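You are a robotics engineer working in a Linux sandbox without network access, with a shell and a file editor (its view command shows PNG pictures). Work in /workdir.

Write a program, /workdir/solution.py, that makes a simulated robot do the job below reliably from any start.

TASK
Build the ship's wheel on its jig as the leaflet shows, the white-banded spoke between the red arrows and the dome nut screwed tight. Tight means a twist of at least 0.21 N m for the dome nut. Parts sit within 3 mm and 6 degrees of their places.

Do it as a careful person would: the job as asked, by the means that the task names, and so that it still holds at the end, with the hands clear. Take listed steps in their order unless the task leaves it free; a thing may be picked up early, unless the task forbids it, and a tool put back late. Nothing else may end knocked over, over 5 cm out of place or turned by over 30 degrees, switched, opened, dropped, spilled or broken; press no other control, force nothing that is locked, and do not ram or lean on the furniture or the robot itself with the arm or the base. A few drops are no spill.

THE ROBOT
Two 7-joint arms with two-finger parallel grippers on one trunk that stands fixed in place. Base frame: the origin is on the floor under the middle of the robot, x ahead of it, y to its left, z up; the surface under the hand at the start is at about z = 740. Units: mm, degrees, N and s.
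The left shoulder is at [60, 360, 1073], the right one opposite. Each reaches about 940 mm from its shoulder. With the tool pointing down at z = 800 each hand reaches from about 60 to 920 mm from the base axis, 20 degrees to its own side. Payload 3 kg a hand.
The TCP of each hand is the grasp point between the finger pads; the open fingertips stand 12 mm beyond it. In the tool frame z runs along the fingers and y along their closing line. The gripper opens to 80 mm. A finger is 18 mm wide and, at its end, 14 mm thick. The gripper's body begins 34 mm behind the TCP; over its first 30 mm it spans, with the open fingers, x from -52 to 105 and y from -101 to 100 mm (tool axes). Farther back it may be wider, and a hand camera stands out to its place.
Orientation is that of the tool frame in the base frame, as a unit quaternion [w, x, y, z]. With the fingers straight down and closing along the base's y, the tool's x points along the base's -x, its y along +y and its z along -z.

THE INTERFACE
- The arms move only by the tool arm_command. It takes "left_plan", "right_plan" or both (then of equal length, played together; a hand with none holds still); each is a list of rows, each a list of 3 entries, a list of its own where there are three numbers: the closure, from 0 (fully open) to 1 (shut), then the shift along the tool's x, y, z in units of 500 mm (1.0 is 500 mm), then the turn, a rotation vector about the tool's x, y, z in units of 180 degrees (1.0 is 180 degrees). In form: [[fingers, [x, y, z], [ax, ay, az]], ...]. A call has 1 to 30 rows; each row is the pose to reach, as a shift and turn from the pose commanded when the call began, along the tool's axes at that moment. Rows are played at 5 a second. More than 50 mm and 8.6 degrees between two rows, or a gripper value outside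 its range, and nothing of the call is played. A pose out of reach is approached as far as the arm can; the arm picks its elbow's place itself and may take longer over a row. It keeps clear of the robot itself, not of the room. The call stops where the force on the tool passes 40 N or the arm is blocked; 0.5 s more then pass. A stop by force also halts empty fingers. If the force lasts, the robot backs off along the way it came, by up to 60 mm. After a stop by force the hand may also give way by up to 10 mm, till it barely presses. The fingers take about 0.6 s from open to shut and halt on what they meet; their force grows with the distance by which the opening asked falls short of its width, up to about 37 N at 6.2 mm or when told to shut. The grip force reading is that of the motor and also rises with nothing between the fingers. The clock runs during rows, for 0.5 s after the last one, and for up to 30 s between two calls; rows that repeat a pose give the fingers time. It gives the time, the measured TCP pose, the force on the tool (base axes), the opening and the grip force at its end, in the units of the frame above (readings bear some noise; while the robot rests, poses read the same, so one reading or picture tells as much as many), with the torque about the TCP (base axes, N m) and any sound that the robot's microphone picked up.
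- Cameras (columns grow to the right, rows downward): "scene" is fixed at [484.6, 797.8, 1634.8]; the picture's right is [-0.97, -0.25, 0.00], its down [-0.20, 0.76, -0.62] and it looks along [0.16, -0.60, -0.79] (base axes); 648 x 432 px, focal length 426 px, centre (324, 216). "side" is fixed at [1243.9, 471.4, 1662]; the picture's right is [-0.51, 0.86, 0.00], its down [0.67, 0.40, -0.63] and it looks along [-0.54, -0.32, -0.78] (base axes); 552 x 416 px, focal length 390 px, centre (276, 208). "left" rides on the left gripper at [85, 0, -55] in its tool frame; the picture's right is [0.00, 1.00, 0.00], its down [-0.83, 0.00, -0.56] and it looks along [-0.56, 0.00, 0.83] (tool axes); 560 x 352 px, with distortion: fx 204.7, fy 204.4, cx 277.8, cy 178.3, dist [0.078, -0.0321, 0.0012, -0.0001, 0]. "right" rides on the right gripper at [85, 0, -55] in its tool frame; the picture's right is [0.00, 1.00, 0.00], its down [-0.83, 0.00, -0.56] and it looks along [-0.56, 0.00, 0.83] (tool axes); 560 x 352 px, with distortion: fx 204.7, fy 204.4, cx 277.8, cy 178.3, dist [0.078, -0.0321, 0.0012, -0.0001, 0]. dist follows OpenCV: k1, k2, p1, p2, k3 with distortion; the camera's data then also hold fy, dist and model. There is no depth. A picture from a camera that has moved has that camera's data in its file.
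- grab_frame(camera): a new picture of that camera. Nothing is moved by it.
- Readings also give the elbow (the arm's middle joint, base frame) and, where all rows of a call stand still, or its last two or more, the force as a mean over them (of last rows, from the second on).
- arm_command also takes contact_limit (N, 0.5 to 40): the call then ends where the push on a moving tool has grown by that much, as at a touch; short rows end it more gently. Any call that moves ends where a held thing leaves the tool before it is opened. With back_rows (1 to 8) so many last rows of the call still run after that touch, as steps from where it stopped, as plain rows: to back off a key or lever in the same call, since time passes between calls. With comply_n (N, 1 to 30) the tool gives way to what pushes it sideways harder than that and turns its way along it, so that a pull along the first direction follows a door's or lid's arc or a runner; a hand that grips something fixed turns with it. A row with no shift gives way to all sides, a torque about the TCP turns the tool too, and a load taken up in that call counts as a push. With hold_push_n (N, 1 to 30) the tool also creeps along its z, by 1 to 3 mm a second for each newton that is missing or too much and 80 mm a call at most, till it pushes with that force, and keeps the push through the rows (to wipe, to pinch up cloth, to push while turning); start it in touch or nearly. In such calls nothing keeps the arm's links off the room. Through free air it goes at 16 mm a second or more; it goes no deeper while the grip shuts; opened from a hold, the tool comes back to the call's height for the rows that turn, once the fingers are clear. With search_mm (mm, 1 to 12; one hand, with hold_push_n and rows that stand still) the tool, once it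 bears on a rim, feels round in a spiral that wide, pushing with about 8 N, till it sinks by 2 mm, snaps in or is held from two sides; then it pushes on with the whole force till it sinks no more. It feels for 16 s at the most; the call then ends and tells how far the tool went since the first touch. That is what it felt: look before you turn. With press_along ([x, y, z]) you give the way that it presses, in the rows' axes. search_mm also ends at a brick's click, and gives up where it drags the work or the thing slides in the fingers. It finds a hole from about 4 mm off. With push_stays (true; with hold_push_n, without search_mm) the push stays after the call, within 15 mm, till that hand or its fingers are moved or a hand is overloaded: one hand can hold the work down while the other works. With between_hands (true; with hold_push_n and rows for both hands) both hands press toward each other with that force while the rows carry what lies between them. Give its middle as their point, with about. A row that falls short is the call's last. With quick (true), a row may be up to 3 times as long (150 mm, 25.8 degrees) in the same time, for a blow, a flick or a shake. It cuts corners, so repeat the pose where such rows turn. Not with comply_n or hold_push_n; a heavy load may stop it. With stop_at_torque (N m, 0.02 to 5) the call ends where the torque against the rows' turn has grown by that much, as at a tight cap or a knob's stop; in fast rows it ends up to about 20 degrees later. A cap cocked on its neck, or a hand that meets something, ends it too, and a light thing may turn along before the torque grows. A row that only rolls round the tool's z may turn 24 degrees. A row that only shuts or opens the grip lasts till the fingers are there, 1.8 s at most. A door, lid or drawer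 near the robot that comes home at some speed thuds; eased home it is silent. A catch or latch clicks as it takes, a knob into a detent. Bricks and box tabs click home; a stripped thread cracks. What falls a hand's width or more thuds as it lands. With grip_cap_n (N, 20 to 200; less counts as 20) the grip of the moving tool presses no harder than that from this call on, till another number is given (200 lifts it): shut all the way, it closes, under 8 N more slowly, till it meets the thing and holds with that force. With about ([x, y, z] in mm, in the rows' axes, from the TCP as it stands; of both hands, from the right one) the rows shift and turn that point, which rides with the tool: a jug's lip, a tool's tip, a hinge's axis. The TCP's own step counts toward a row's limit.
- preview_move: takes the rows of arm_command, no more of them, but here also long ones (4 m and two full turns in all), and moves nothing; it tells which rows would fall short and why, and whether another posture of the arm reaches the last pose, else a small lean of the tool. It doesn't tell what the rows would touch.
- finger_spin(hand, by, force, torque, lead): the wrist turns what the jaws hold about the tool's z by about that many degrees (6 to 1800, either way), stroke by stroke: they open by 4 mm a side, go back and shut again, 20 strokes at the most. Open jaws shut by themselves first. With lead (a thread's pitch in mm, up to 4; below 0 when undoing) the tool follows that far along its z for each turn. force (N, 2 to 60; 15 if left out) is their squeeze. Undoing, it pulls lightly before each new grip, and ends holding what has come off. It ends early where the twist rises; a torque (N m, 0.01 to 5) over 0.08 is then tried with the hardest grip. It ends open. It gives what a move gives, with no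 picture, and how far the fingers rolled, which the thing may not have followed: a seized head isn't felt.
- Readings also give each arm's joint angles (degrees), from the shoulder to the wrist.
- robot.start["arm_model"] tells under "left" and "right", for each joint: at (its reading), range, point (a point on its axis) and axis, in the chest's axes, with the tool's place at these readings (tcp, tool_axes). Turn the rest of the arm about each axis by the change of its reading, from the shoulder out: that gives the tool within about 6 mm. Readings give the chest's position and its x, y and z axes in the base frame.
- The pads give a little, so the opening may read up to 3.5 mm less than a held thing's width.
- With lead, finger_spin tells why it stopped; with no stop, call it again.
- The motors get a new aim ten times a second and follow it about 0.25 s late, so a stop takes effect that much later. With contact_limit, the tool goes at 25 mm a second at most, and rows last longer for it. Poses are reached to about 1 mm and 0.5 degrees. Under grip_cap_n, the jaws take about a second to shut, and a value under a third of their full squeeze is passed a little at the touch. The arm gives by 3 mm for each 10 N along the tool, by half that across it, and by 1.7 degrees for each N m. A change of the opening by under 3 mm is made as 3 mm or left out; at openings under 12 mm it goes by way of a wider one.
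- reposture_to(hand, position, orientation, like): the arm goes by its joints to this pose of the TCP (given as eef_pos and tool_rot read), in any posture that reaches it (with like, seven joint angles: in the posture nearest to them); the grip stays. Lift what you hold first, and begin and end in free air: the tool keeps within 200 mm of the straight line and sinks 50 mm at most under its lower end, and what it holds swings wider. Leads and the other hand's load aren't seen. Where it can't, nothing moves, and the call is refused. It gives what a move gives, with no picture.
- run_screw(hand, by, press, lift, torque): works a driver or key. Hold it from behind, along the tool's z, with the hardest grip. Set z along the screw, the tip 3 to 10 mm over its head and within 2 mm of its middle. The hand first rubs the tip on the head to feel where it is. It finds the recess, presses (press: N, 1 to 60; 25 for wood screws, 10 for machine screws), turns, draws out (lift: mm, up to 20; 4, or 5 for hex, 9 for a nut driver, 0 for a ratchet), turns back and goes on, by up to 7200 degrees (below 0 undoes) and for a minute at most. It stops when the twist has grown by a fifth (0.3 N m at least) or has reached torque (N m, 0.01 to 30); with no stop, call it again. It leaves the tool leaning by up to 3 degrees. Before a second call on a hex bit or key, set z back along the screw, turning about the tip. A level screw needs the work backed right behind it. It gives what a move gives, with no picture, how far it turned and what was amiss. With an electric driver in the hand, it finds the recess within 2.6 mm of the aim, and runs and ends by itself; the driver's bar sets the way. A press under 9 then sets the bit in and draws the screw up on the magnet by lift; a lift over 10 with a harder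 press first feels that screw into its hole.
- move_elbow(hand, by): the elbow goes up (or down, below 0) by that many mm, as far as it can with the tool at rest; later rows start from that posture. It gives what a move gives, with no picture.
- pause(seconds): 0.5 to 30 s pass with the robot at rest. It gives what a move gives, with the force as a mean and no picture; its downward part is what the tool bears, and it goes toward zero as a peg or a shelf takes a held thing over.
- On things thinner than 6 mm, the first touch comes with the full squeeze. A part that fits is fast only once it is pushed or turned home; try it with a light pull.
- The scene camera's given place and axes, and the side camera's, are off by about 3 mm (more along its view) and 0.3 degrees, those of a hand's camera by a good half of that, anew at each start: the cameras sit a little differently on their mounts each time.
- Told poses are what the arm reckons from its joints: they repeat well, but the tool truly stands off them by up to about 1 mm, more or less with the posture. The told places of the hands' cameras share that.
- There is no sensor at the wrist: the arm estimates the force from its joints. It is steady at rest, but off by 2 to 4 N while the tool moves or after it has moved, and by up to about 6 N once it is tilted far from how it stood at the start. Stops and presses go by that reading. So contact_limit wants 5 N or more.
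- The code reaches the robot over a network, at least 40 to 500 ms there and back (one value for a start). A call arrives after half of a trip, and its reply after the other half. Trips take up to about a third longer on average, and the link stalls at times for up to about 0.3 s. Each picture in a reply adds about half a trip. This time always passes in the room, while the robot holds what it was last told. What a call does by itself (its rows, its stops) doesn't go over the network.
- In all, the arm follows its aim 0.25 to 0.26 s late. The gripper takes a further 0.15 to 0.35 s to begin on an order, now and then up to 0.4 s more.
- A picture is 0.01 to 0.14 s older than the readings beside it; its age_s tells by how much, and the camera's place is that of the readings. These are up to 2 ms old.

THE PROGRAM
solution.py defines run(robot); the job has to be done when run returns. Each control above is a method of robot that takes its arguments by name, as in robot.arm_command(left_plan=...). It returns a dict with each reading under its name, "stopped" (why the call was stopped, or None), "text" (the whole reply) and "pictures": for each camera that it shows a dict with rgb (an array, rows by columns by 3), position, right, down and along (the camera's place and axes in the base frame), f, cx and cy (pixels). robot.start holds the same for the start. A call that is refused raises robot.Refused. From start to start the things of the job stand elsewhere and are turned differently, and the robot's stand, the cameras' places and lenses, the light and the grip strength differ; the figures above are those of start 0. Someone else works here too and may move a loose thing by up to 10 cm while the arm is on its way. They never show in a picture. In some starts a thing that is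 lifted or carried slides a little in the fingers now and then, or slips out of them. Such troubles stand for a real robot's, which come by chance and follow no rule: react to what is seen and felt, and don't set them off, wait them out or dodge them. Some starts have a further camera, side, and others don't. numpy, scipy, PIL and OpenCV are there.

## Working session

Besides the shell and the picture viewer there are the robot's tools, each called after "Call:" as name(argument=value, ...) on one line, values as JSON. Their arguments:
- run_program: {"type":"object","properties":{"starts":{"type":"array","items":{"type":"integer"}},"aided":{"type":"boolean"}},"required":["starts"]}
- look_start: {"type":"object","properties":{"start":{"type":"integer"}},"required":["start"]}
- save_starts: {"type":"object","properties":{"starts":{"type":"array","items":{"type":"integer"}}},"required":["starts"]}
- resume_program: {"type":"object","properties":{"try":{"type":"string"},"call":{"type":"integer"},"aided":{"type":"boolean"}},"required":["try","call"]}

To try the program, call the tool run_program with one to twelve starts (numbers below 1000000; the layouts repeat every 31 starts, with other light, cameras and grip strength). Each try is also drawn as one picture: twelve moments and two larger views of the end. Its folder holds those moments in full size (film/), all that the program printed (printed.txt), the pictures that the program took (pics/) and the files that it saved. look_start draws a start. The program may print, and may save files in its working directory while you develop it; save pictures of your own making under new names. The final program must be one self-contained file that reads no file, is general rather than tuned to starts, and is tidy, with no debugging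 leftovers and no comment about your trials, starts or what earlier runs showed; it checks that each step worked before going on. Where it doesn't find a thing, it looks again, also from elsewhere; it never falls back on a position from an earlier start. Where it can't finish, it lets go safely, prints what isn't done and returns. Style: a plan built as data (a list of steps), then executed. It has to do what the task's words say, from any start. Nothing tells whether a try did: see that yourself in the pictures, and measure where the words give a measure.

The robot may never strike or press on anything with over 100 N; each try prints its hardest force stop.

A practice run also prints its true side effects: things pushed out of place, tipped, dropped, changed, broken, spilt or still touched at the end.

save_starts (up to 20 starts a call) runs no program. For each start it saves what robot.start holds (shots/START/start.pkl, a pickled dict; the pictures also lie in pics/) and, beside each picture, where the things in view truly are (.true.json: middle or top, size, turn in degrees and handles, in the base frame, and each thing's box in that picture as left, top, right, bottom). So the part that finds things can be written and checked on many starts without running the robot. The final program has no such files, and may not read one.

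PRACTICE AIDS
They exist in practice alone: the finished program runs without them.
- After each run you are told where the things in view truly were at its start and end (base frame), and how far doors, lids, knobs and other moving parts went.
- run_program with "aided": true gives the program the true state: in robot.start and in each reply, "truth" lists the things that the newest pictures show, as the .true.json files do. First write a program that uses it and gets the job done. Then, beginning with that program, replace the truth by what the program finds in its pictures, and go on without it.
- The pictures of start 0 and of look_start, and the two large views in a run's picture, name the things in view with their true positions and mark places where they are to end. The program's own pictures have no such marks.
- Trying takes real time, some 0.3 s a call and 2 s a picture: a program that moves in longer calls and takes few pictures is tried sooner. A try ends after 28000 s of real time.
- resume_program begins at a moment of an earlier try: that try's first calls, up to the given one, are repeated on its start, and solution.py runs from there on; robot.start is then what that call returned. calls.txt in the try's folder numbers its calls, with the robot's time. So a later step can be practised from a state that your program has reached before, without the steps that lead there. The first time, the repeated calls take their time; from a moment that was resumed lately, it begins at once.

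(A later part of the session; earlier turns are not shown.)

```bash
cd /workdir && ls && wc -l src/*.py && cat src/i_job.py
```

```text
L
R
build.py
c1.py
c2.py
c3.py
c4.py
c5.py
cal.py
cal_models.py
d1.py
d10.py
d11.py
d12.py
d13.py
d14.py
d15.py
d2.py
d3.py
d4.py
d5.py
d6.py
d7.py
d8.py
d9.py
dev.py
devtail.py
dims.pkl
ed.py
geo.py
h1.py
k1.py
k2.py
k3.py
lay0.pkl
lay1.pkl
lib_dev.py
log.txt
mont.py
o0.txt
o1.txt
p1.py
p2.py
p3.py
pics
runs
shots
solution.py
src
src_old
start0
t_drop.py
t_grip.py
t_hand.py
t_plan.py
t_small.py
t_survey.py
up.py
v
   89 src/a_head.py
   94 src/b_shape.py
  222 src/c_parts.py
  176 src/d_view.py
  317 src/e_find.py
  183 src/f_arm.py
  205 src/g_ways.py
  269 src/h_scene.py
  297 src/i_job.py
 1852 total
# ---------------------------------------------------------------------------------------------
# Carrying out the plan

ATTEMPTS = 12
LOOK_HEIGHT = 65.0
TOUCH = 6.0
TWIST = 0.3

# Ways in which a part may have slid in the fingers, in the tool's axes
SLIDES = [frame((0, 0, 7)), frame((7, 0, 0)), frame((-7, 0, 0)), frame(pitch=9), frame(pitch=-9)]


class Job(Scene):
    def __init__(self, robot):
        super().__init__(robot)
        self.passed = set()   # steps done that place no part

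    def undone(self):
        return [step for step in PLAN if step not in self.seated and step not in self.passed]

    def build(self):
        attempts = Counter()
        while self.undone():
            step = self.undone()[0]
            attempts[step] += 1
            if attempts[step] > ATTEMPTS:
                return
            log("STEP", step)
            try:
                self.free_hands()
                if self.area is None:
                    self.survey()
                self.find_lost()
                if step is self.undone()[0]:
                    self.attempt(step)
            except Trouble as trouble:
                log("TROUBLE", trouble)
                print(f"{step}: {trouble}")

    def finish(self):
        for _ in range(4):
            try:
                self.free_hands()
                self.use(None)
                return
            except Trouble as trouble:
                log("TROUBLE", trouble)
                print(f"clearing the hands: {trouble}")

    def attempt(self, step):
        {"seat": self.fit_part, "start": self.fit_part, "tighten": self.tighten, "check": self.check}[step.action](step)

    def check(self, step):
        self.recheck(self.views_round(self.jig.pose[:2, 3]))
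        if not self.lost:
            self.passed.add(step)

    def fit_part(self, step):
        """Take a part to its seat, or do what has to come first: clear the seat, or lay the part better."""
        part = self.choose(step)
        if self.in_place(step, part.pose):
            return self.accept(step, part)
        if step.kind in (HUB, *SPOKES) and any(other.kind is CAP for other in self.seated):
            raise Trouble("its seat lies under the cap")
        hindrance = self.in_the_way(step, part)
        way = self.take(hindrance) if hindrance else self.take(part, self.seat(step))
        if not way.final:
            return
        arm = way.arm
        self.insert(step, way)
        if step.action == "start":
            arm.spin(720, TWIST)
        self.let_go(arm)
        self.confirm(step, part, arm)
        self.accept(step, part)

    def tighten(self, step):
        """Run the nut down till it stands the twist twice in a row, and see that it is down."""
        nut = next(part for part in self.seated.values() if part.kind is NUT)
        way = direct_way(self.arms, nut, nut.pose, self.things(nut))
        if way.cost == math.inf:
            self.lose(nut)
            raise Trouble("there is no way to the dome nut")
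        self.inspect(nut, way)
        self.reach(nut, way)
        firm = any(way.arm.spin(1800, TWIST) and way.arm.spin(90, TWIST) for _ in range(3))
        nut.pose = nearest_alike(NUT, self.seat(step), way.arm.pose @ inverse(way.grip.pose))
        self.confirm(step, nut, way.arm)
        if not firm:
            raise Trouble("the dome nut does not get tight")
        self.passed.add(step)

    # Choosing

    def choose(self, step):
        """The loose part that suits this step best, with an eye on the steps to come."""
        parts = [part for part in self.loose if part.kind is step.kind]
        if not parts:
            self.survey_again()
            raise Trouble(f"no {step.kind.name} was in sight")
        strays = [part for part in parts
                  if part.pose[2, 3] > TABLE_HEIGHT + part.kind.rest + 3 or apart(part.pose, self.jig.pose) < JIG_RADIUS + 20]
        parts = strays or parts
        steps = [other for other in self.undone() if other.kind is step.kind][:len(parts)]
        costs = [[min(direct_way(self.arms, part, self.seat(other), self.things(part) if other is step else []).cost, 80)
                  for part in parts] for other in steps]
        return parts[linear_sum_assignment(costs)[1][0]]

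    def in_the_way(self, step, part):
        """Another loose part that lies on the jig or where this one has to go, if there is one."""
        room = Relief([self.jig, Part(step.kind, self.seat(step))], 4)
        return next((other for other in self.loose if other is not part
                     and room.under(carry(other.pose, core_points(other.shape))).max() > TABLE_HEIGHT), None)

    def way_for(self, part, seat, arms):
        """Straight to the seat if that can be done, else by way of a better place on the table.
        With no seat, just to a free place."""
        things, way, placers = self.things(part), Way(math.inf), [None]
        if seat is not None:
            way = direct_way(arms, part, seat, things)
            placers = [arm for arm in self.arms if way.cost > 70 and any(
                effort(arm, goal @ grip.pose) < math.inf for goal in alike(part.kind, seat) for grip in seating_grips(part.kind))]
        ways = [way_aside(take, part, self, placer, seat)
                for placer in placers for arm in arms for take in ways_to_take(arm, part, things)]
        way = min([way] + ways, key=lambda other: other.cost + 40 * (not other.final))
        if way.cost == math.inf:
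            self.lose(part)
            raise Trouble(f"there is no way to take the {part.kind.name}")
        log(" way", way.arm.name, round(way.cost), "final" if way.final else ("relay", way.goal[:2, 3].round(), round(tilt_of(way.goal)), to_twist(way.grip.pose).round(), way.grip.width), part.pose[:2, 3], "lean", round(lean_of(part.pose @ way.grip.pose)), way.arm.posture(part.pose @ way.grip.pose).round()[[3, 5, 6]], way.arm.posture(way.goal @ way.grip.pose).round()[[3, 5, 6]])
        return way

    # Taking and laying down

    def inspect(self, part, way):
        """Measure the part from just above."""
        arm = way.arm
        self.use(arm)
        arm.travel(arm.within_reach(lifted(part.pose @ way.grip.pose, LOOK_HEIGHT)))
        view = arm.look()
        pose, score = measure([view], part.kind, part.pose, (3, 3, 0.7, 0, 0, 4), self.things(part))
        log(" inspect", to_twist(inverse(part.pose) @ pose), round(score, 2))
        if score < 0.5:
            self.lose(part)
            raise Trouble(f"the {part.kind.name} is no longer where it was")
        part.pose = square_up([view], pose) if part.kind is HUB else pose

    def reach(self, part, way):
        """Bring the open fingers down round the part."""
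        arm, tool = way.arm, part.pose @ way.grip.pose
        above = arm.within_reach(lifted(tool, LOOK_HEIGHT))
        if np.linalg.norm(to_twist(inverse(arm.pose) @ tool)[3:]) > 25:
            arm.travel(above)
        arm.open_to(way.grip.width + SPARE_OPENING)
        arm.go(above, lifted(tool, 32))
        stopped = arm.follow([tool], stride=5, contact_limit=10)
        log(" down", stopped, to_twist(inverse(tool) @ arm.pose), arm.read("force"), arm.read("finger_gap"))
        if stopped:
            self.miss(part, way)

    def pick(self, part, way):
        arm = way.arm
        self.reach(part, way)
        if abs(arm.open_to(0) - way.grip.width) > 4.5:
            self.miss(part, way)
        log(" gap", arm.read("finger_gap"), arm.read("grip_force"))
        self.loose.remove(part)
        arm.part, arm.held = part, inverse(way.grip.pose)

    def miss(self, part, way):
        way.arm.failures.append(part.pose @ way.grip.pose)
        self.lose(part)
        raise Trouble(f"the fingers did not get hold of the {part.kind.name}")

    def bring(self, arm, goal):
        path = carrying_path(arm, goal, self)
        log(" path", len(path), [round(pose[2, 3]) for pose in path[::3]])
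        arm.go(*path)
        log(" brought", np.round(arm.read("joint angles")), arm.read("finger_gap"))

    def lower(self, arm, pose, stride=1.3):
        """Lower the held part to the pose. Returns how far above it the part was stopped."""
        stopped = arm.follow([pose @ inverse(arm.held)], stride=stride, contact_limit=TOUCH)
        log("  lower", "STOP" if stopped else "", to_twist(inverse(pose) @ arm.pose @ arm.held), arm.read("force"))
        return (arm.pose @ arm.held - pose)[2, 3]

    def let_go(self, arm):
        """Count the held part as lying where it is now."""
        part, arm.part = arm.part, None
        part.pose = arm.pose @ arm.held
        self.loose.append(part)
        return part

    def back_off(self, arm):
        """Open the fingers just enough, take them up, and then open them wide."""
        if arm.closure == 1 and arm.read("finger_gap") > 6:
            arm.open_to(arm.read("finger_gap") + SPARE_OPENING)
        arm.go(arm.within_reach(lifted(arm.pose, 30)), arm.within_reach(lifted(arm.pose, LOOK_HEIGHT)))
        arm.open_to(FULL_OPENING)

    def lay_down(self, arm, goal):
        self.bring(arm, goal)
        self.lower(arm, shifted(goal, (0, 0, -0.5)), stride=3)
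        self.lose(self.let_go(arm))
        self.back_off(arm)

    def free_hands(self):
        """After an attempt that went wrong: lay down what is still held, and get clear."""
        for arm in self.arms:
            if arm.part and arm.open_to(0) < 6:
                log("DROPPED", arm.part.kind.name, to_twist(arm.pose @ arm.held), "jig", to_twist(inverse(self.jig.pose) @ arm.pose @ arm.held)[:3])
                self.lose(self.let_go(arm))
            if arm.part:
                part, grip = arm.part, Grip(inverse(arm.held), arm.read("finger_gap"))
                part.pose = arm.pose @ arm.held
                laid = laid_down(part, grip)[1]
                way = Way(math.inf) if laid is None else way_aside(Way(0, arm, grip, laid), part, self)
                self.lay_down(arm, way.goal if way.arm else shifted(part.pose, (0, 0, TABLE_HEIGHT - part.pose[2, 3])))
            if arm.closure > 0:
                self.back_off(arm)

    # Seating

    def measure_held(self, arm, near):
        """Measure how the part sits in the fingers, and the seated parts just before the camera."""
        part, kind = arm.part, arm.part.kind
        part.pose = arm.pose @ arm.held
        view = self.sight(arm, [part])
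        tries = []
        for slide in [np.eye(4)] + SLIDES:
            tries.append(measure([view], kind, arm.pose @ slide @ arm.held, (2, 2, 2, 3, 3, 3), self.things()))
            if tries[0][1] > 0.78:
                break
        part.pose, score = best_of(tries)
        log("  held", to_twist(inverse(arm.pose @ arm.held) @ part.pose), round(score, 2), [round(t[1], 2) for t in tries[:-1]], "slid" if np.linalg.norm(to_twist(inverse(arm.pose @ arm.held) @ part.pose)) > 3.5 else "")
        if score < 0.5:
            raise Trouble(f"the {kind.name} cannot be made out in the fingers")
        arm.held = inverse(arm.pose) @ part.pose
        for other in near:
            if apart(other.pose, view.pose) < 70:
                self.refresh(view, other, [part])

    def enter(self, step, arm, high, low):
        """Line the held part up over its seat at the height `high` and lower it to `low`."""
        for x, y, turn in step.kind.nudges:
            self.measure_held(arm, self.neighbours(step))
            goal = nearest_alike(step.kind, self.seat(step), arm.part.pose) @ frame((x, y, 0), turn)
            arm.go(*(shifted(goal, (0, 0, up)) @ inverse(arm.held) for up in ((arm.part.pose - goal)[2, 3], high)))
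            short = self.lower(arm, shifted(goal, (0, 0, low)))
            if short > 2.5 and step.kind.stuff == "brass":
                arm.feel()
                short = (arm.pose @ arm.held - goal)[2, 3] - low
                log("  FELT", round(short, 1))
            if short < 2.5:
                return
            log("  BLOCKED")
            arm.go(shifted(arm.pose, (0, 0, (goal - arm.pose @ arm.held)[2, 3] + high + 2)))
        raise Trouble(f"the {step.kind.name} does not go in")

    def insert(self, step, way):
        self.bring(way.arm, way.goal)
        for high, low in step.kind.stages:
            self.enter(step, way.arm, high, low)

    def confirm(self, step, part, arm):
        """Back off and look at the part from above; it has to be seen in its place."""
        self.back_off(arm)
        near = self.neighbours(step)
        middle = np.mean([thing.pose[:2, 3] for thing in (part, *near)], axis=0)
        arm.go(arm.within_reach(shifted(arm.pose, (*middle - part.pose[:2, 3], 0))))
        view = self.sight(arm)
        part.pose, score = measure([view], part.kind, part.pose, (1.5, 1.5, 2, 2, 2, 2), self.things(part))
        log(" confirm", self.misfit(step, part.pose), round(score, 2))
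        if score < 0.5 or not self.in_place(step, part.pose):
            self.lose(part)
            raise Trouble(f"the {part.kind.name} is not seen in its place")
        part.pose = self.levelled_in(step, part.pose)
        for other in [part] + near if part.kind.period else []:
            self.refresh(view, other)
        log(" nominal", self.misfit(step, part.pose)[[0, 1, 5]])

    def levelled_in(self, step, pose):
        """A measured pose, made level and as high as its seat; the nut's height is as measured."""
        return frame((*pose[:2, 3], (pose if step.kind is NUT else self.nominal_seat(step))[2, 3]), yaw_of(pose))

    def accept(self, step, part):
        part.pose = self.levelled_in(step, part.pose)
        self.loose.remove(part)
        self.seated[step] = part


def run(robot):
    job = Job(robot)
    job.build()
    job.finish()
    for step in job.undone():
        print(f"not done: {step}")
    log("END", [str(step) for step in job.undone()])
```

```bash
cd /workdir && cat src/a_head.py src/b_shape.py src/c_parts.py
```

```text
"""Build the ship's wheel on its jig in the order of the leaflet.

Every part is found and measured with the hand cameras by fitting a model of its edges to the
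pictures. It is measured again in the fingers, lowered into its seat under a force limit, and
checked in a new picture before the next step begins.
"""
import math
from collections import Counter
from dataclasses import dataclass
from functools import lru_cache
from itertools import product

import cv2
import numpy as np
from scipy.ndimage import maximum_filter1d
from scipy.optimize import linear_sum_assignment
from scipy.spatial.transform import Rotation


# ---------------------------------------------------------------------------------------------
# Poses (4 x 4 matrices; mm and degrees)

def frame(place=(0, 0, 0), yaw=0.0, pitch=0.0, roll=0.0):
    pose = np.eye(4)
    pose[:3, :3] = Rotation.from_euler("ZYX", [yaw, pitch, roll], degrees=True).as_matrix()
    pose[:3, 3] = place
    return pose


def inverse(pose):
    back = np.eye(4)
    back[:3, :3] = pose[:3, :3].T
    back[:3, 3] = -pose[:3, :3].T @ pose[:3, 3]
    return back


def carry(pose, points):
    return np.asarray(points, float) @ pose[:3, :3].T + pose[:3, 3]


def from_twist(twist):
    """A pose from three shifts and a rotation vector."""
    pose = np.eye(4)
    pose[:3, :3] = cv2.Rodrigues(np.radians(np.asarray(twist[3:], float)))[0]
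    pose[:3, 3] = twist[:3]
    return pose


def to_twist(pose):
    return np.r_[pose[:3, 3], Rotation.from_matrix(pose[:3, :3]).as_rotvec(degrees=True)]


def shifted(pose, by):
    """The pose, shifted along the base's axes."""
    return frame(by) @ pose


def heading(way):
    return math.degrees(math.atan2(way[1], way[0]))


def yaw_of(pose):
    return heading(pose[:2, 0])


def tilt_of(pose):
    return math.degrees(math.acos(np.clip(pose[2, 2], -1, 1)))


def wrap(angle, period=360.0):
    return (angle + period / 2) % period - period / 2


def unit(vectors):
    vectors = np.asarray(vectors, float)
    return vectors / np.maximum(np.linalg.norm(vectors, axis=-1, keepdims=True), 1e-9)


def apart(a, b):
    """The level distance between two poses."""
    return float(np.linalg.norm(a[:2, 3] - b[:2, 3]))




def levelled(pose, share=1.0):
    """The pose with that share of its tilt taken away."""
    axis = unit(np.cross(pose[:3, 2], (0, 0, 1)))
    return frame(pose[:3, 3]) @ from_twist((0, 0, 0, *axis * tilt_of(pose) * share)) @ shifted(pose, -pose[:3, 3])
# ---------------------------------------------------------------------------------------------
# Shapes: each body is a loft, an array (ring, corner, xyz) of anticlockwise rings

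def prism(outline, low, high):
    return np.array([[(x, y, z) for x, y in outline] for z in (low, high)], float)


def rectangle(x0, x1, y0, y1):
    return [(x0, y0), (x1, y0), (x1, y1), (x0, y1)]


def lathe(profile, sides):
    """A turned body about z from (height, radius) pairs."""
    a = np.arange(sides) * 2 * np.pi / sides
    return np.array([np.c_[r * np.cos(a), r * np.sin(a), np.full(sides, h)] for h, r in profile])


def along_x(loft):
    return loft[..., [2, 0, 1]]


def ring_of(loft, count, first=0.0):
    return [carry(frame(yaw=first + 360 * k / count), loft) for k in range(count)]


def sections(loft):
    return [loft[k:k + 2] for k in range(len(loft) - 1)]


def face_normals(loft):
    after = np.roll(loft, -1, axis=1)
    side = unit(np.cross(after[1:] - loft[:-1], loft[1:] - after[:-1]))
    return side, unit(np.cross(loft[-1], after[-1]).sum(0))


def loft_edges(loft):
    """Rows of start, end and the normals of the two faces that meet there."""
    side, cap = face_normals(loft)
    caps = np.broadcast_to(cap, (1,) + loft.shape[1:])
    rings = np.stack([loft, np.roll(loft, -1, axis=1), np.r_[-caps, side], np.r_[side, caps]], 2)
    ribs = np.stack([loft[:-1], loft[1:], np.roll(side, 1, axis=1), side], 2)
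    return np.r_[rings.reshape(-1, 4, 3), ribs.reshape(-1, 4, 3)]


class Shape:
    """Points along the edges of a thing, and convex solids that tell what it hides."""

    def __init__(self, lofts, solids, spacing=1.5, counts=None):
        edges = np.concatenate([loft_edges(loft) for loft in lofts])
        length = np.linalg.norm(edges[:, 1] - edges[:, 0], axis=1)
        self.counts = np.maximum(np.round(length / spacing), 1).astype(int) if counts is None else counts
        index = np.repeat(np.arange(len(edges)), self.counts)
        share = np.concatenate([(np.arange(n) + 0.5) / n for n in self.counts])
        start, end, self.normal_a, self.normal_b = edges[index].transpose(1, 0, 2)
        self.points = start + (end - start) * share[:, None]
        self.tangents = unit(end - start)
        self.lengths = (length / self.counts)[index]
        self.creased = (self.normal_a * self.normal_b).sum(1) < math.cos(math.radians(50))
        self.solids = solids
        planes = []
        for solid in solids:
            side, cap = face_normals(solid)
            normals = np.r_[side.reshape(-1, 3), [cap, -cap]]
            through = np.r_[solid[:-1].reshape(-1, 3), solid[[-1, 0], 0]]
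            planes.append(np.c_[normals, (normals * through).sum(1)])
        self.first_plane = np.cumsum([0] + [len(p) for p in planes[:-1]])
        self.planes = np.concatenate(planes)
        self.lows, self.highs = (np.array([end(solid, axis=(0, 1)) for solid in solids]) for end in (np.min, np.max))
        corners = np.concatenate([solid.reshape(-1, 3) for solid in solids])
        self.middle = (corners.min(0) + corners.max(0)) / 2
        self.radius = np.linalg.norm(corners - self.middle, axis=1).max()

    def distance(self, points):
        """About how far the nearest of the points (own axes) lies outside the solids."""
        points = points[np.linalg.norm(points - self.middle, axis=1) < self.radius + 20]
        from_planes = np.maximum.reduceat(points @ self.planes[:, :3].T - self.planes[:, 3], self.first_plane, axis=1)
        from_boxes = np.maximum(self.lows - points[:, None], points[:, None] - self.highs).max(2)
        return float(np.maximum(from_planes, from_boxes).min(initial=20))

    def hides(self, eye, points, margin=-0.25):
        """Which of the points (own axes) lie behind or in the solids, grown by the margin."""
        rays = points - eye
        nearest = np.clip(rays @ (self.middle - eye) / (rays * rays).sum(1), 0, 1)
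        hidden = np.linalg.norm(eye + rays * nearest[:, None] - self.middle, axis=1) < self.radius + 3
        if hidden.any():
            slope = rays[hidden] @ self.planes[:, :3].T
            slope[np.abs(slope) < 1e-9] = 1e-9
            cut = (self.planes[:, 3] + margin - self.planes[:, :3] @ eye) / slope
            enter = np.maximum.reduceat(np.where(slope < 0, cut, 0.0), self.first_plane, axis=1)
            leave = np.minimum.reduceat(np.where(slope > 0, cut, 1.0), self.first_plane, axis=1)
            hidden[hidden] = (np.maximum(enter, 0) < np.minimum(leave, 1)).any(1)
        return hidden


# ---------------------------------------------------------------------------------------------
# The parts of the kit and the robot's fingers

TABLE_HEIGHT = 740.0
JIG_THICKNESS = 12.0
JIG_RADIUS = 157.4
STUD_HEIGHT = 52.0
THREAD_PITCH = 1.5
RIM_RADIUS = 119.6
WHEEL_RADIUS = 195.0
LEAFLET_LEAN = math.tan(math.radians(30))
PIXEL_MIDDLE = 0.5


def jig_shape():
    pegs = []
    for y in (12.0, -12.0):
        peg = np.r_[prism(rectangle(135, 146.7, y - 5, y + 5), 0, 12.2),
                    prism(rectangle(137.3, 144.4, y - 2.7, y + 2.7), 0, 15)[1:]]
        pegs += ring_of(peg, 8)
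    marks = [prism(outline, 0, 0.05) for outline in (
        rectangle(50.3, 100, -5.8, 5.8),
        [(142.3, 22.5), (155, 42), (129.6, 42)], [(142.3, -22.5), (129.6, -42), (155, -42)])]
    post = [prism(rectangle(-6.5, 6.5, -6.5, 6.5), 0, 17.7), lathe([(17.7, 4.7), (STUD_HEIGHT, 4.7)], 16)]
    disc = lathe([(-JIG_THICKNESS, JIG_RADIUS), (0, JIG_RADIUS)], 96)
    return Shape(pegs + marks + post + [disc], pegs + post + [disc[:, ::4]])


def hub_shape():
    spread = math.radians(13.1)
    wedge = [(17.9, 0)] + [(41.8 * math.cos(a), 41.8 * math.sin(a)) for a in np.linspace(-spread, spread, 4)]
    wedges = ring_of(prism(wedge, 4, 15.8), 8, 22.5)
    disc, boss = lathe([(0, 42.2), (4, 42.2)], 48), lathe([(4, 13.65), (35.2, 13.65)], 24)
    return Shape(wedges + [disc, boss, hub_bore()], wedges + [disc[:, ::2], boss])


def hub_bore():
    return prism(rectangle(-6.9, 6.9, -6.9, 6.9), 35.2, 35.25)


def spoke_shape(banded):
    """x runs from the tenon to the handle; the origin is the middle of the notched block."""
    half = [(-14.9, -10.8), (-4.7, -10.8), (-4.7, -5.2), (4.7, -5.2), (4.7, -10.8), (14.9, -10.8)]
    block = prism(half + [(-x, -y) for x, y in half], -10.7, 10.7)
    boxes = [prism(rectangle(*box), -10.7, 10.7)
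             for box in ((-14.9, -4.7, -10.8, 10.8), (-4.7, 4.7, -5.2, 5.2), (4.7, 14.9, -10.8, 10.8))]
    tenon = prism([(-103.9, -4), (-99.9, -5.8), (-73.6, -5.8), (-73.6, 5.8), (-99.9, 5.8), (-103.9, 4)], -5.8, 5.2)
    shaft = [(-73.6, 5.8), (-70.3, 7), (-67.1, 5.4), (-60.8, 5.45), (-46.7, 7.5), (-38.6, 8),
             (-24.7, 5.8), (-21, 8), (-18.1, 6), (-14.9, 6.2)]
    if banded:
        shaft[4:6] = (-52, 6.7), (-51.9, 9.8), (-30.6, 9.8), (-30.5, 6.7)
    handle = [(14.9, 6), (30.1, 6), (33.1, 8.5), (35.6, 6.4), (49.3, 8.4), (59.9, 9.8), (69, 8.3),
              (73.2, 4.6), (75, 0.8)]
    turned = [along_x(lathe(profile, 24)) for profile in (shaft, handle)]
    return Shape([block, tenon] + turned, boxes + [tenon] + [s for t in turned for s in sections(t[:, ::3])])


def segment_shape():
    """x points away from the wheel's middle."""
    half, gap = math.radians(22.5), 11.7
    radial, across = np.array([math.cos(half), math.sin(half)]), np.array([math.sin(half), -math.cos(half)])

    def arc(radius):
        end = half - math.asin(gap / radius)
        return [(radius * math.cos(a) - RIM_RADIUS, radius * math.sin(a)) for a in np.linspace(-end, end, 9)]

    outer, inner = arc(RIM_RADIUS + 12.85), arc(RIM_RADIUS - 12.85)
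    tenon = [tuple(radial * (RIM_RADIUS + r) + across * off - (RIM_RADIUS, 0))
             for r, off in ((3.7, gap), (3.7, 6.6), (-3.7, 6.6), (-3.7, gap))]
    mirrored = [(x, -y) for x, y in tenon[::-1]]
    pieces = [[inner[k], outer[k], outer[k + 2], inner[k + 2]] for k in range(0, 8, 2)] + [tenon, mirrored]
    return Shape([prism(outer + tenon + inner[::-1] + mirrored, -9.7, 9.7)], [prism(p, -9.7, 9.7) for p in pieces])


def cap_shape():
    body = lathe([(0, 43.2), (1.7, 43.2), (5, 18.4), (22.3, 18.3)], 48)
    return Shape([body, lathe([(22.3, 5.4), (22.35, 5.4)], 16)], sections(body[:, ::2]))


def nut_shape():
    hexagon = ring_of(lathe([(0, 16), (13.6, 16)], 6), 1, 30)[0]
    dome = lathe([(13.6, 12.5)] + [(14.5 + 12.2 * math.sin(a), 12.5 * math.cos(a))
                                   for a in np.radians([0, 17, 34, 51, 68, 85])], 24)
    return Shape([hexagon, dome], [hexagon, dome[:, ::2]])


def leaflet_shape():
    """The board and the stand behind it; the origin is the middle of its foot, x points back."""
    outlines = [[(x, 0), (x + 19, 0), (x + 19, (x + 19) / LEAFLET_LEAN), (x, x / LEAFLET_LEAN + 1)]
                for x in range(0, 152, 19)]
    slices = [carry(frame(roll=90), prism(outline, -212, 212)) for outline in outlines]
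    return Shape(slices, slices, spacing=100)


def leaflet_marks():
    """Points on the leaflet's lower pictures and on the blank paper between them."""
    pictures = [(y + 15 * dy, up + 15 * dup) for dy, dup in product((-1, 0, 1), repeat=2)
                for y, up in ((150, 40), (25, 52), (-125, 50), (150, 130), (50, 130), (-50, 130), (-150, 125))]
    paper = [(y, up) for up in (22, 40, 58, 76) for y in (206, 92, 82, -35, -50, -70, -86, -165, -180, -200)]
    paper += [(y, up) for up in (115, 135, 155) for y in (205, 194, 106, 94, 6, -6, -94, -206)]
    return [carry(frame(pitch=30), [(0, y, up) for y, up in points]) for points in (pictures, paper)]


def finger_shape(opening):
    """Both fingers and the front of the gripper's body, in the tool's axes."""
    y = opening / 2
    pad = prism(rectangle(-9, 9, y, y + 14), -12, 12)
    shank = np.array([[(u, v, z) for u, v in rectangle(-w, w, y + near, y + far)]
                      for z, w, near, far in ((-45, 11, 3, 28), (-10, 9, 3, 15))], float)
    bodies = ring_of(pad, 2) + ring_of(shank, 2) + [prism(rectangle(-30, 22, -100, 100), -90, -45)]
    return Shape(bodies, bodies, spacing=20)


def gripper_points(opening):
    """Points on the fingers, the gripper's body and its camera, in the tool's axes."""
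    fingers = [(x, side * (opening / 2 + share * thickness), z)
               for side in (-1, 1) for x in (-9, -3, 3, 9) for share in (0, 0.5, 1)
               for z, thickness in ((12, 14), (6, 14), (0, 14), (-7, 15), (-15, 17), (-24, 21))]
    body = [(x, y, z) for x, z in ((-30, -50), (-20, -34), (0, -34), (20, -34), (30, -50))
            for y in np.linspace(-101, 101, 25)]
    fittings = [(x, y, z) for x, z in ((-54, -44), (-42, -44), (75, -58), (84, -51), (92, -46), (101, -58), (110, -70))
                for y in (-18, -9, 0, 9, 18)]
    return np.array(fingers + body + fittings, float)


@dataclass(frozen=True, eq=False)
class Hold:
    """A place at which a part can be taken, however it lies."""
    pose: np.ndarray   # the fingers close along its y
    width: float
    depths: tuple      # by which the fingertips may pass it
    cost: float = 0.0
    pitches: tuple = tuple(range(0, 360, 15))


@dataclass(frozen=True, eq=False)
class Kind:
    name: str
    shape: Shape
    stuff: str      # "wood" or "brass"
    rest: float     # height of its origin over what it lies on
    period: float   # it fits the same after this turn about its z; 0 if it fits at any turn
    width: float    # between the fingers, when it is taken to its seat
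    ledge: float    # height, from its origin, of what then lies under the fingertips
    aims: list      # poses at which the fingers then take it, closing along y
    stages: list    # heights over its seat: it is lined up at the first of a pair and lowered to the second
    nudges: tuple   # (x, y, turn) by which the aim is varied where it does not go in at once
    holds: list
    lies: list      # (pitch, roll) with which it may come to lie after a fall
    twins: list     # changes of its pose that its colour alone does not tell


def turns(first, step, last=360):
    return [frame(yaw=turn) for turn in range(first, last, step)]


def on_rim(angle):
    return frame(yaw=angle) @ frame((RIM_RADIUS, 0, 0))


def along_rim(angle):
    return inverse(on_rim(0)) @ on_rim(angle)


def spoke_kind(name, banded):
    holds = [Hold(frame(roll=roll), 21.5, (8, 4, 0, -3)) for roll in (0, 90)]
    holds += [Hold(frame((-88, 0, 0), roll=roll), 11.3, (7, 3), 16) for roll in (0, 90)]
    holds += [Hold(frame((x, 0, 0), roll=roll), width, (8, 5.5, 3), cost) for roll in range(0, 180, 10)
              for x, width, cost in ((-41, 19.6 if banded else 15.8, 5), (59, 19.6, 12))]
    holds += [Hold(frame(yaw=90), 29.8, (-9,), 10, tuple(a for a in range(0, 360, 5) if 30 <= a % 90 <= 60))]
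    twins = [end @ frame(roll=roll) for end in (np.eye(4), frame((-29, 0, 0), 180)) for roll in range(0, 180, 30)]
    nudges = tuple((-0.3, -0.37 * turn, turn) for turn in (0, 0, 0.6, -0.6, 1.2, -1.2))
    return Kind(name, spoke_shape(banded), "wood", 11, 360, 21.6, -11, turns(0, 180), [(15, -0.5)], nudges,
                holds, [(0, 0)], twins)


def segment_kind():
    aims = [along_rim(angle) @ turn for angle in (0, 6, -6) for turn in turns(90, 180)]
    holds = [Hold(along_rim(angle) @ frame(yaw=90, roll=roll), 25.7 + abs(roll) / 5, (7, 3, -1), abs(angle) / 2 + abs(roll))
             for angle in (0, 6, -6, 12, -12) for roll in (0, 8, -8, 15, -15)]
    holds += [Hold(along_rim(angle) @ frame(roll=90), 19.4, (8, 3, -2), abs(angle) / 2) for angle in (0, 10, -10)]
    twins = [end @ frame(pitch=pitch) for end in (np.eye(4), frame((-3, 0, 0), 180)) for pitch in (0, 25, -25)]
    return Kind("segment", segment_shape(), "wood", 10, 360, 25.7, -10, aims, [(25, -0.5)],
                NUDGES[:6] + ((0, 0, 1.2), (0, 0, -1.2)), holds, [(0, 0), (90, 0), (-90, 0)], twins)


def round_holds(height, width, depths):
    return [Hold(frame((0, 0, height)) @ turn, width, depths) for turn in turns(0, 30, 180)]


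def nut_kind():
    holds = [Hold(frame((0, 0, 7), turn), 27.7, (8, 4, 1)) for turn in (30, 90, 150)]
    holds += [Hold(frame((0, 0, 7), turn), 32, (8, 5.5, 3), 8) for turn in (0, 60, 120)]
    holds += [Hold(frame((0, 0, 17), turn), 24.4, (2.8, 1.5), 20, (180,)) for turn in range(0, 180, 15)]
    holds += [Hold(frame((0, 0, 13.3), roll=90), 26.7, (8, 4, 1), 12)]
    return Kind("dome nut", nut_shape(), "brass", 0, 0, 27.7, 0, turns(30, 60), [(17, 8.5)], NUDGES[:6],
                holds, [(0, 0), (45, 0), (90, 0), (125, 0)], turns(0, 20, 60))


NUDGES = ((0, 0, 0), (0, 0, 0), (-0.7, 0, 0), (0.7, 0, 0), (0, 0.7, 0), (0, -0.7, 0),
          (-0.8, 0.8, 0), (0.8, -0.8, 0), (-0.8, -0.8, 0), (0.8, 0.8, 0))

JIG = jig_shape()
LEAFLET = leaflet_shape()
BORE = Shape([hub_bore()], [hub_bore()], spacing=0.8)
SPOKE, KING = SPOKES = spoke_kind("spoke", False), spoke_kind("white-banded spoke", True)
SEGMENT = segment_kind()
HUB = Kind("hub", hub_shape(), "brass", 0, 90, 27.3, 15.8, turns(0, 30), [(56, 24), (21, -0.5)], NUDGES,
           round_holds(27, 27.3, (7, 3, -1)), [(0, 0), (30, 0)], turns(0, 15, 45))
CAP = Kind("cap", cap_shape(), "brass", 0, 0, 36.8, 5, turns(0, 30), [(40, -0.5)], NUDGES,
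           round_holds(14, 36.8, (6, 2, -2)), [(0, 0), (30, 0)], [np.eye(4)])
NUT = nut_kind()


@dataclass(eq=False)
class Part:
    kind: Kind
    pose: np.ndarray

    @property
    def shape(self):
        return self.kind.shape
```

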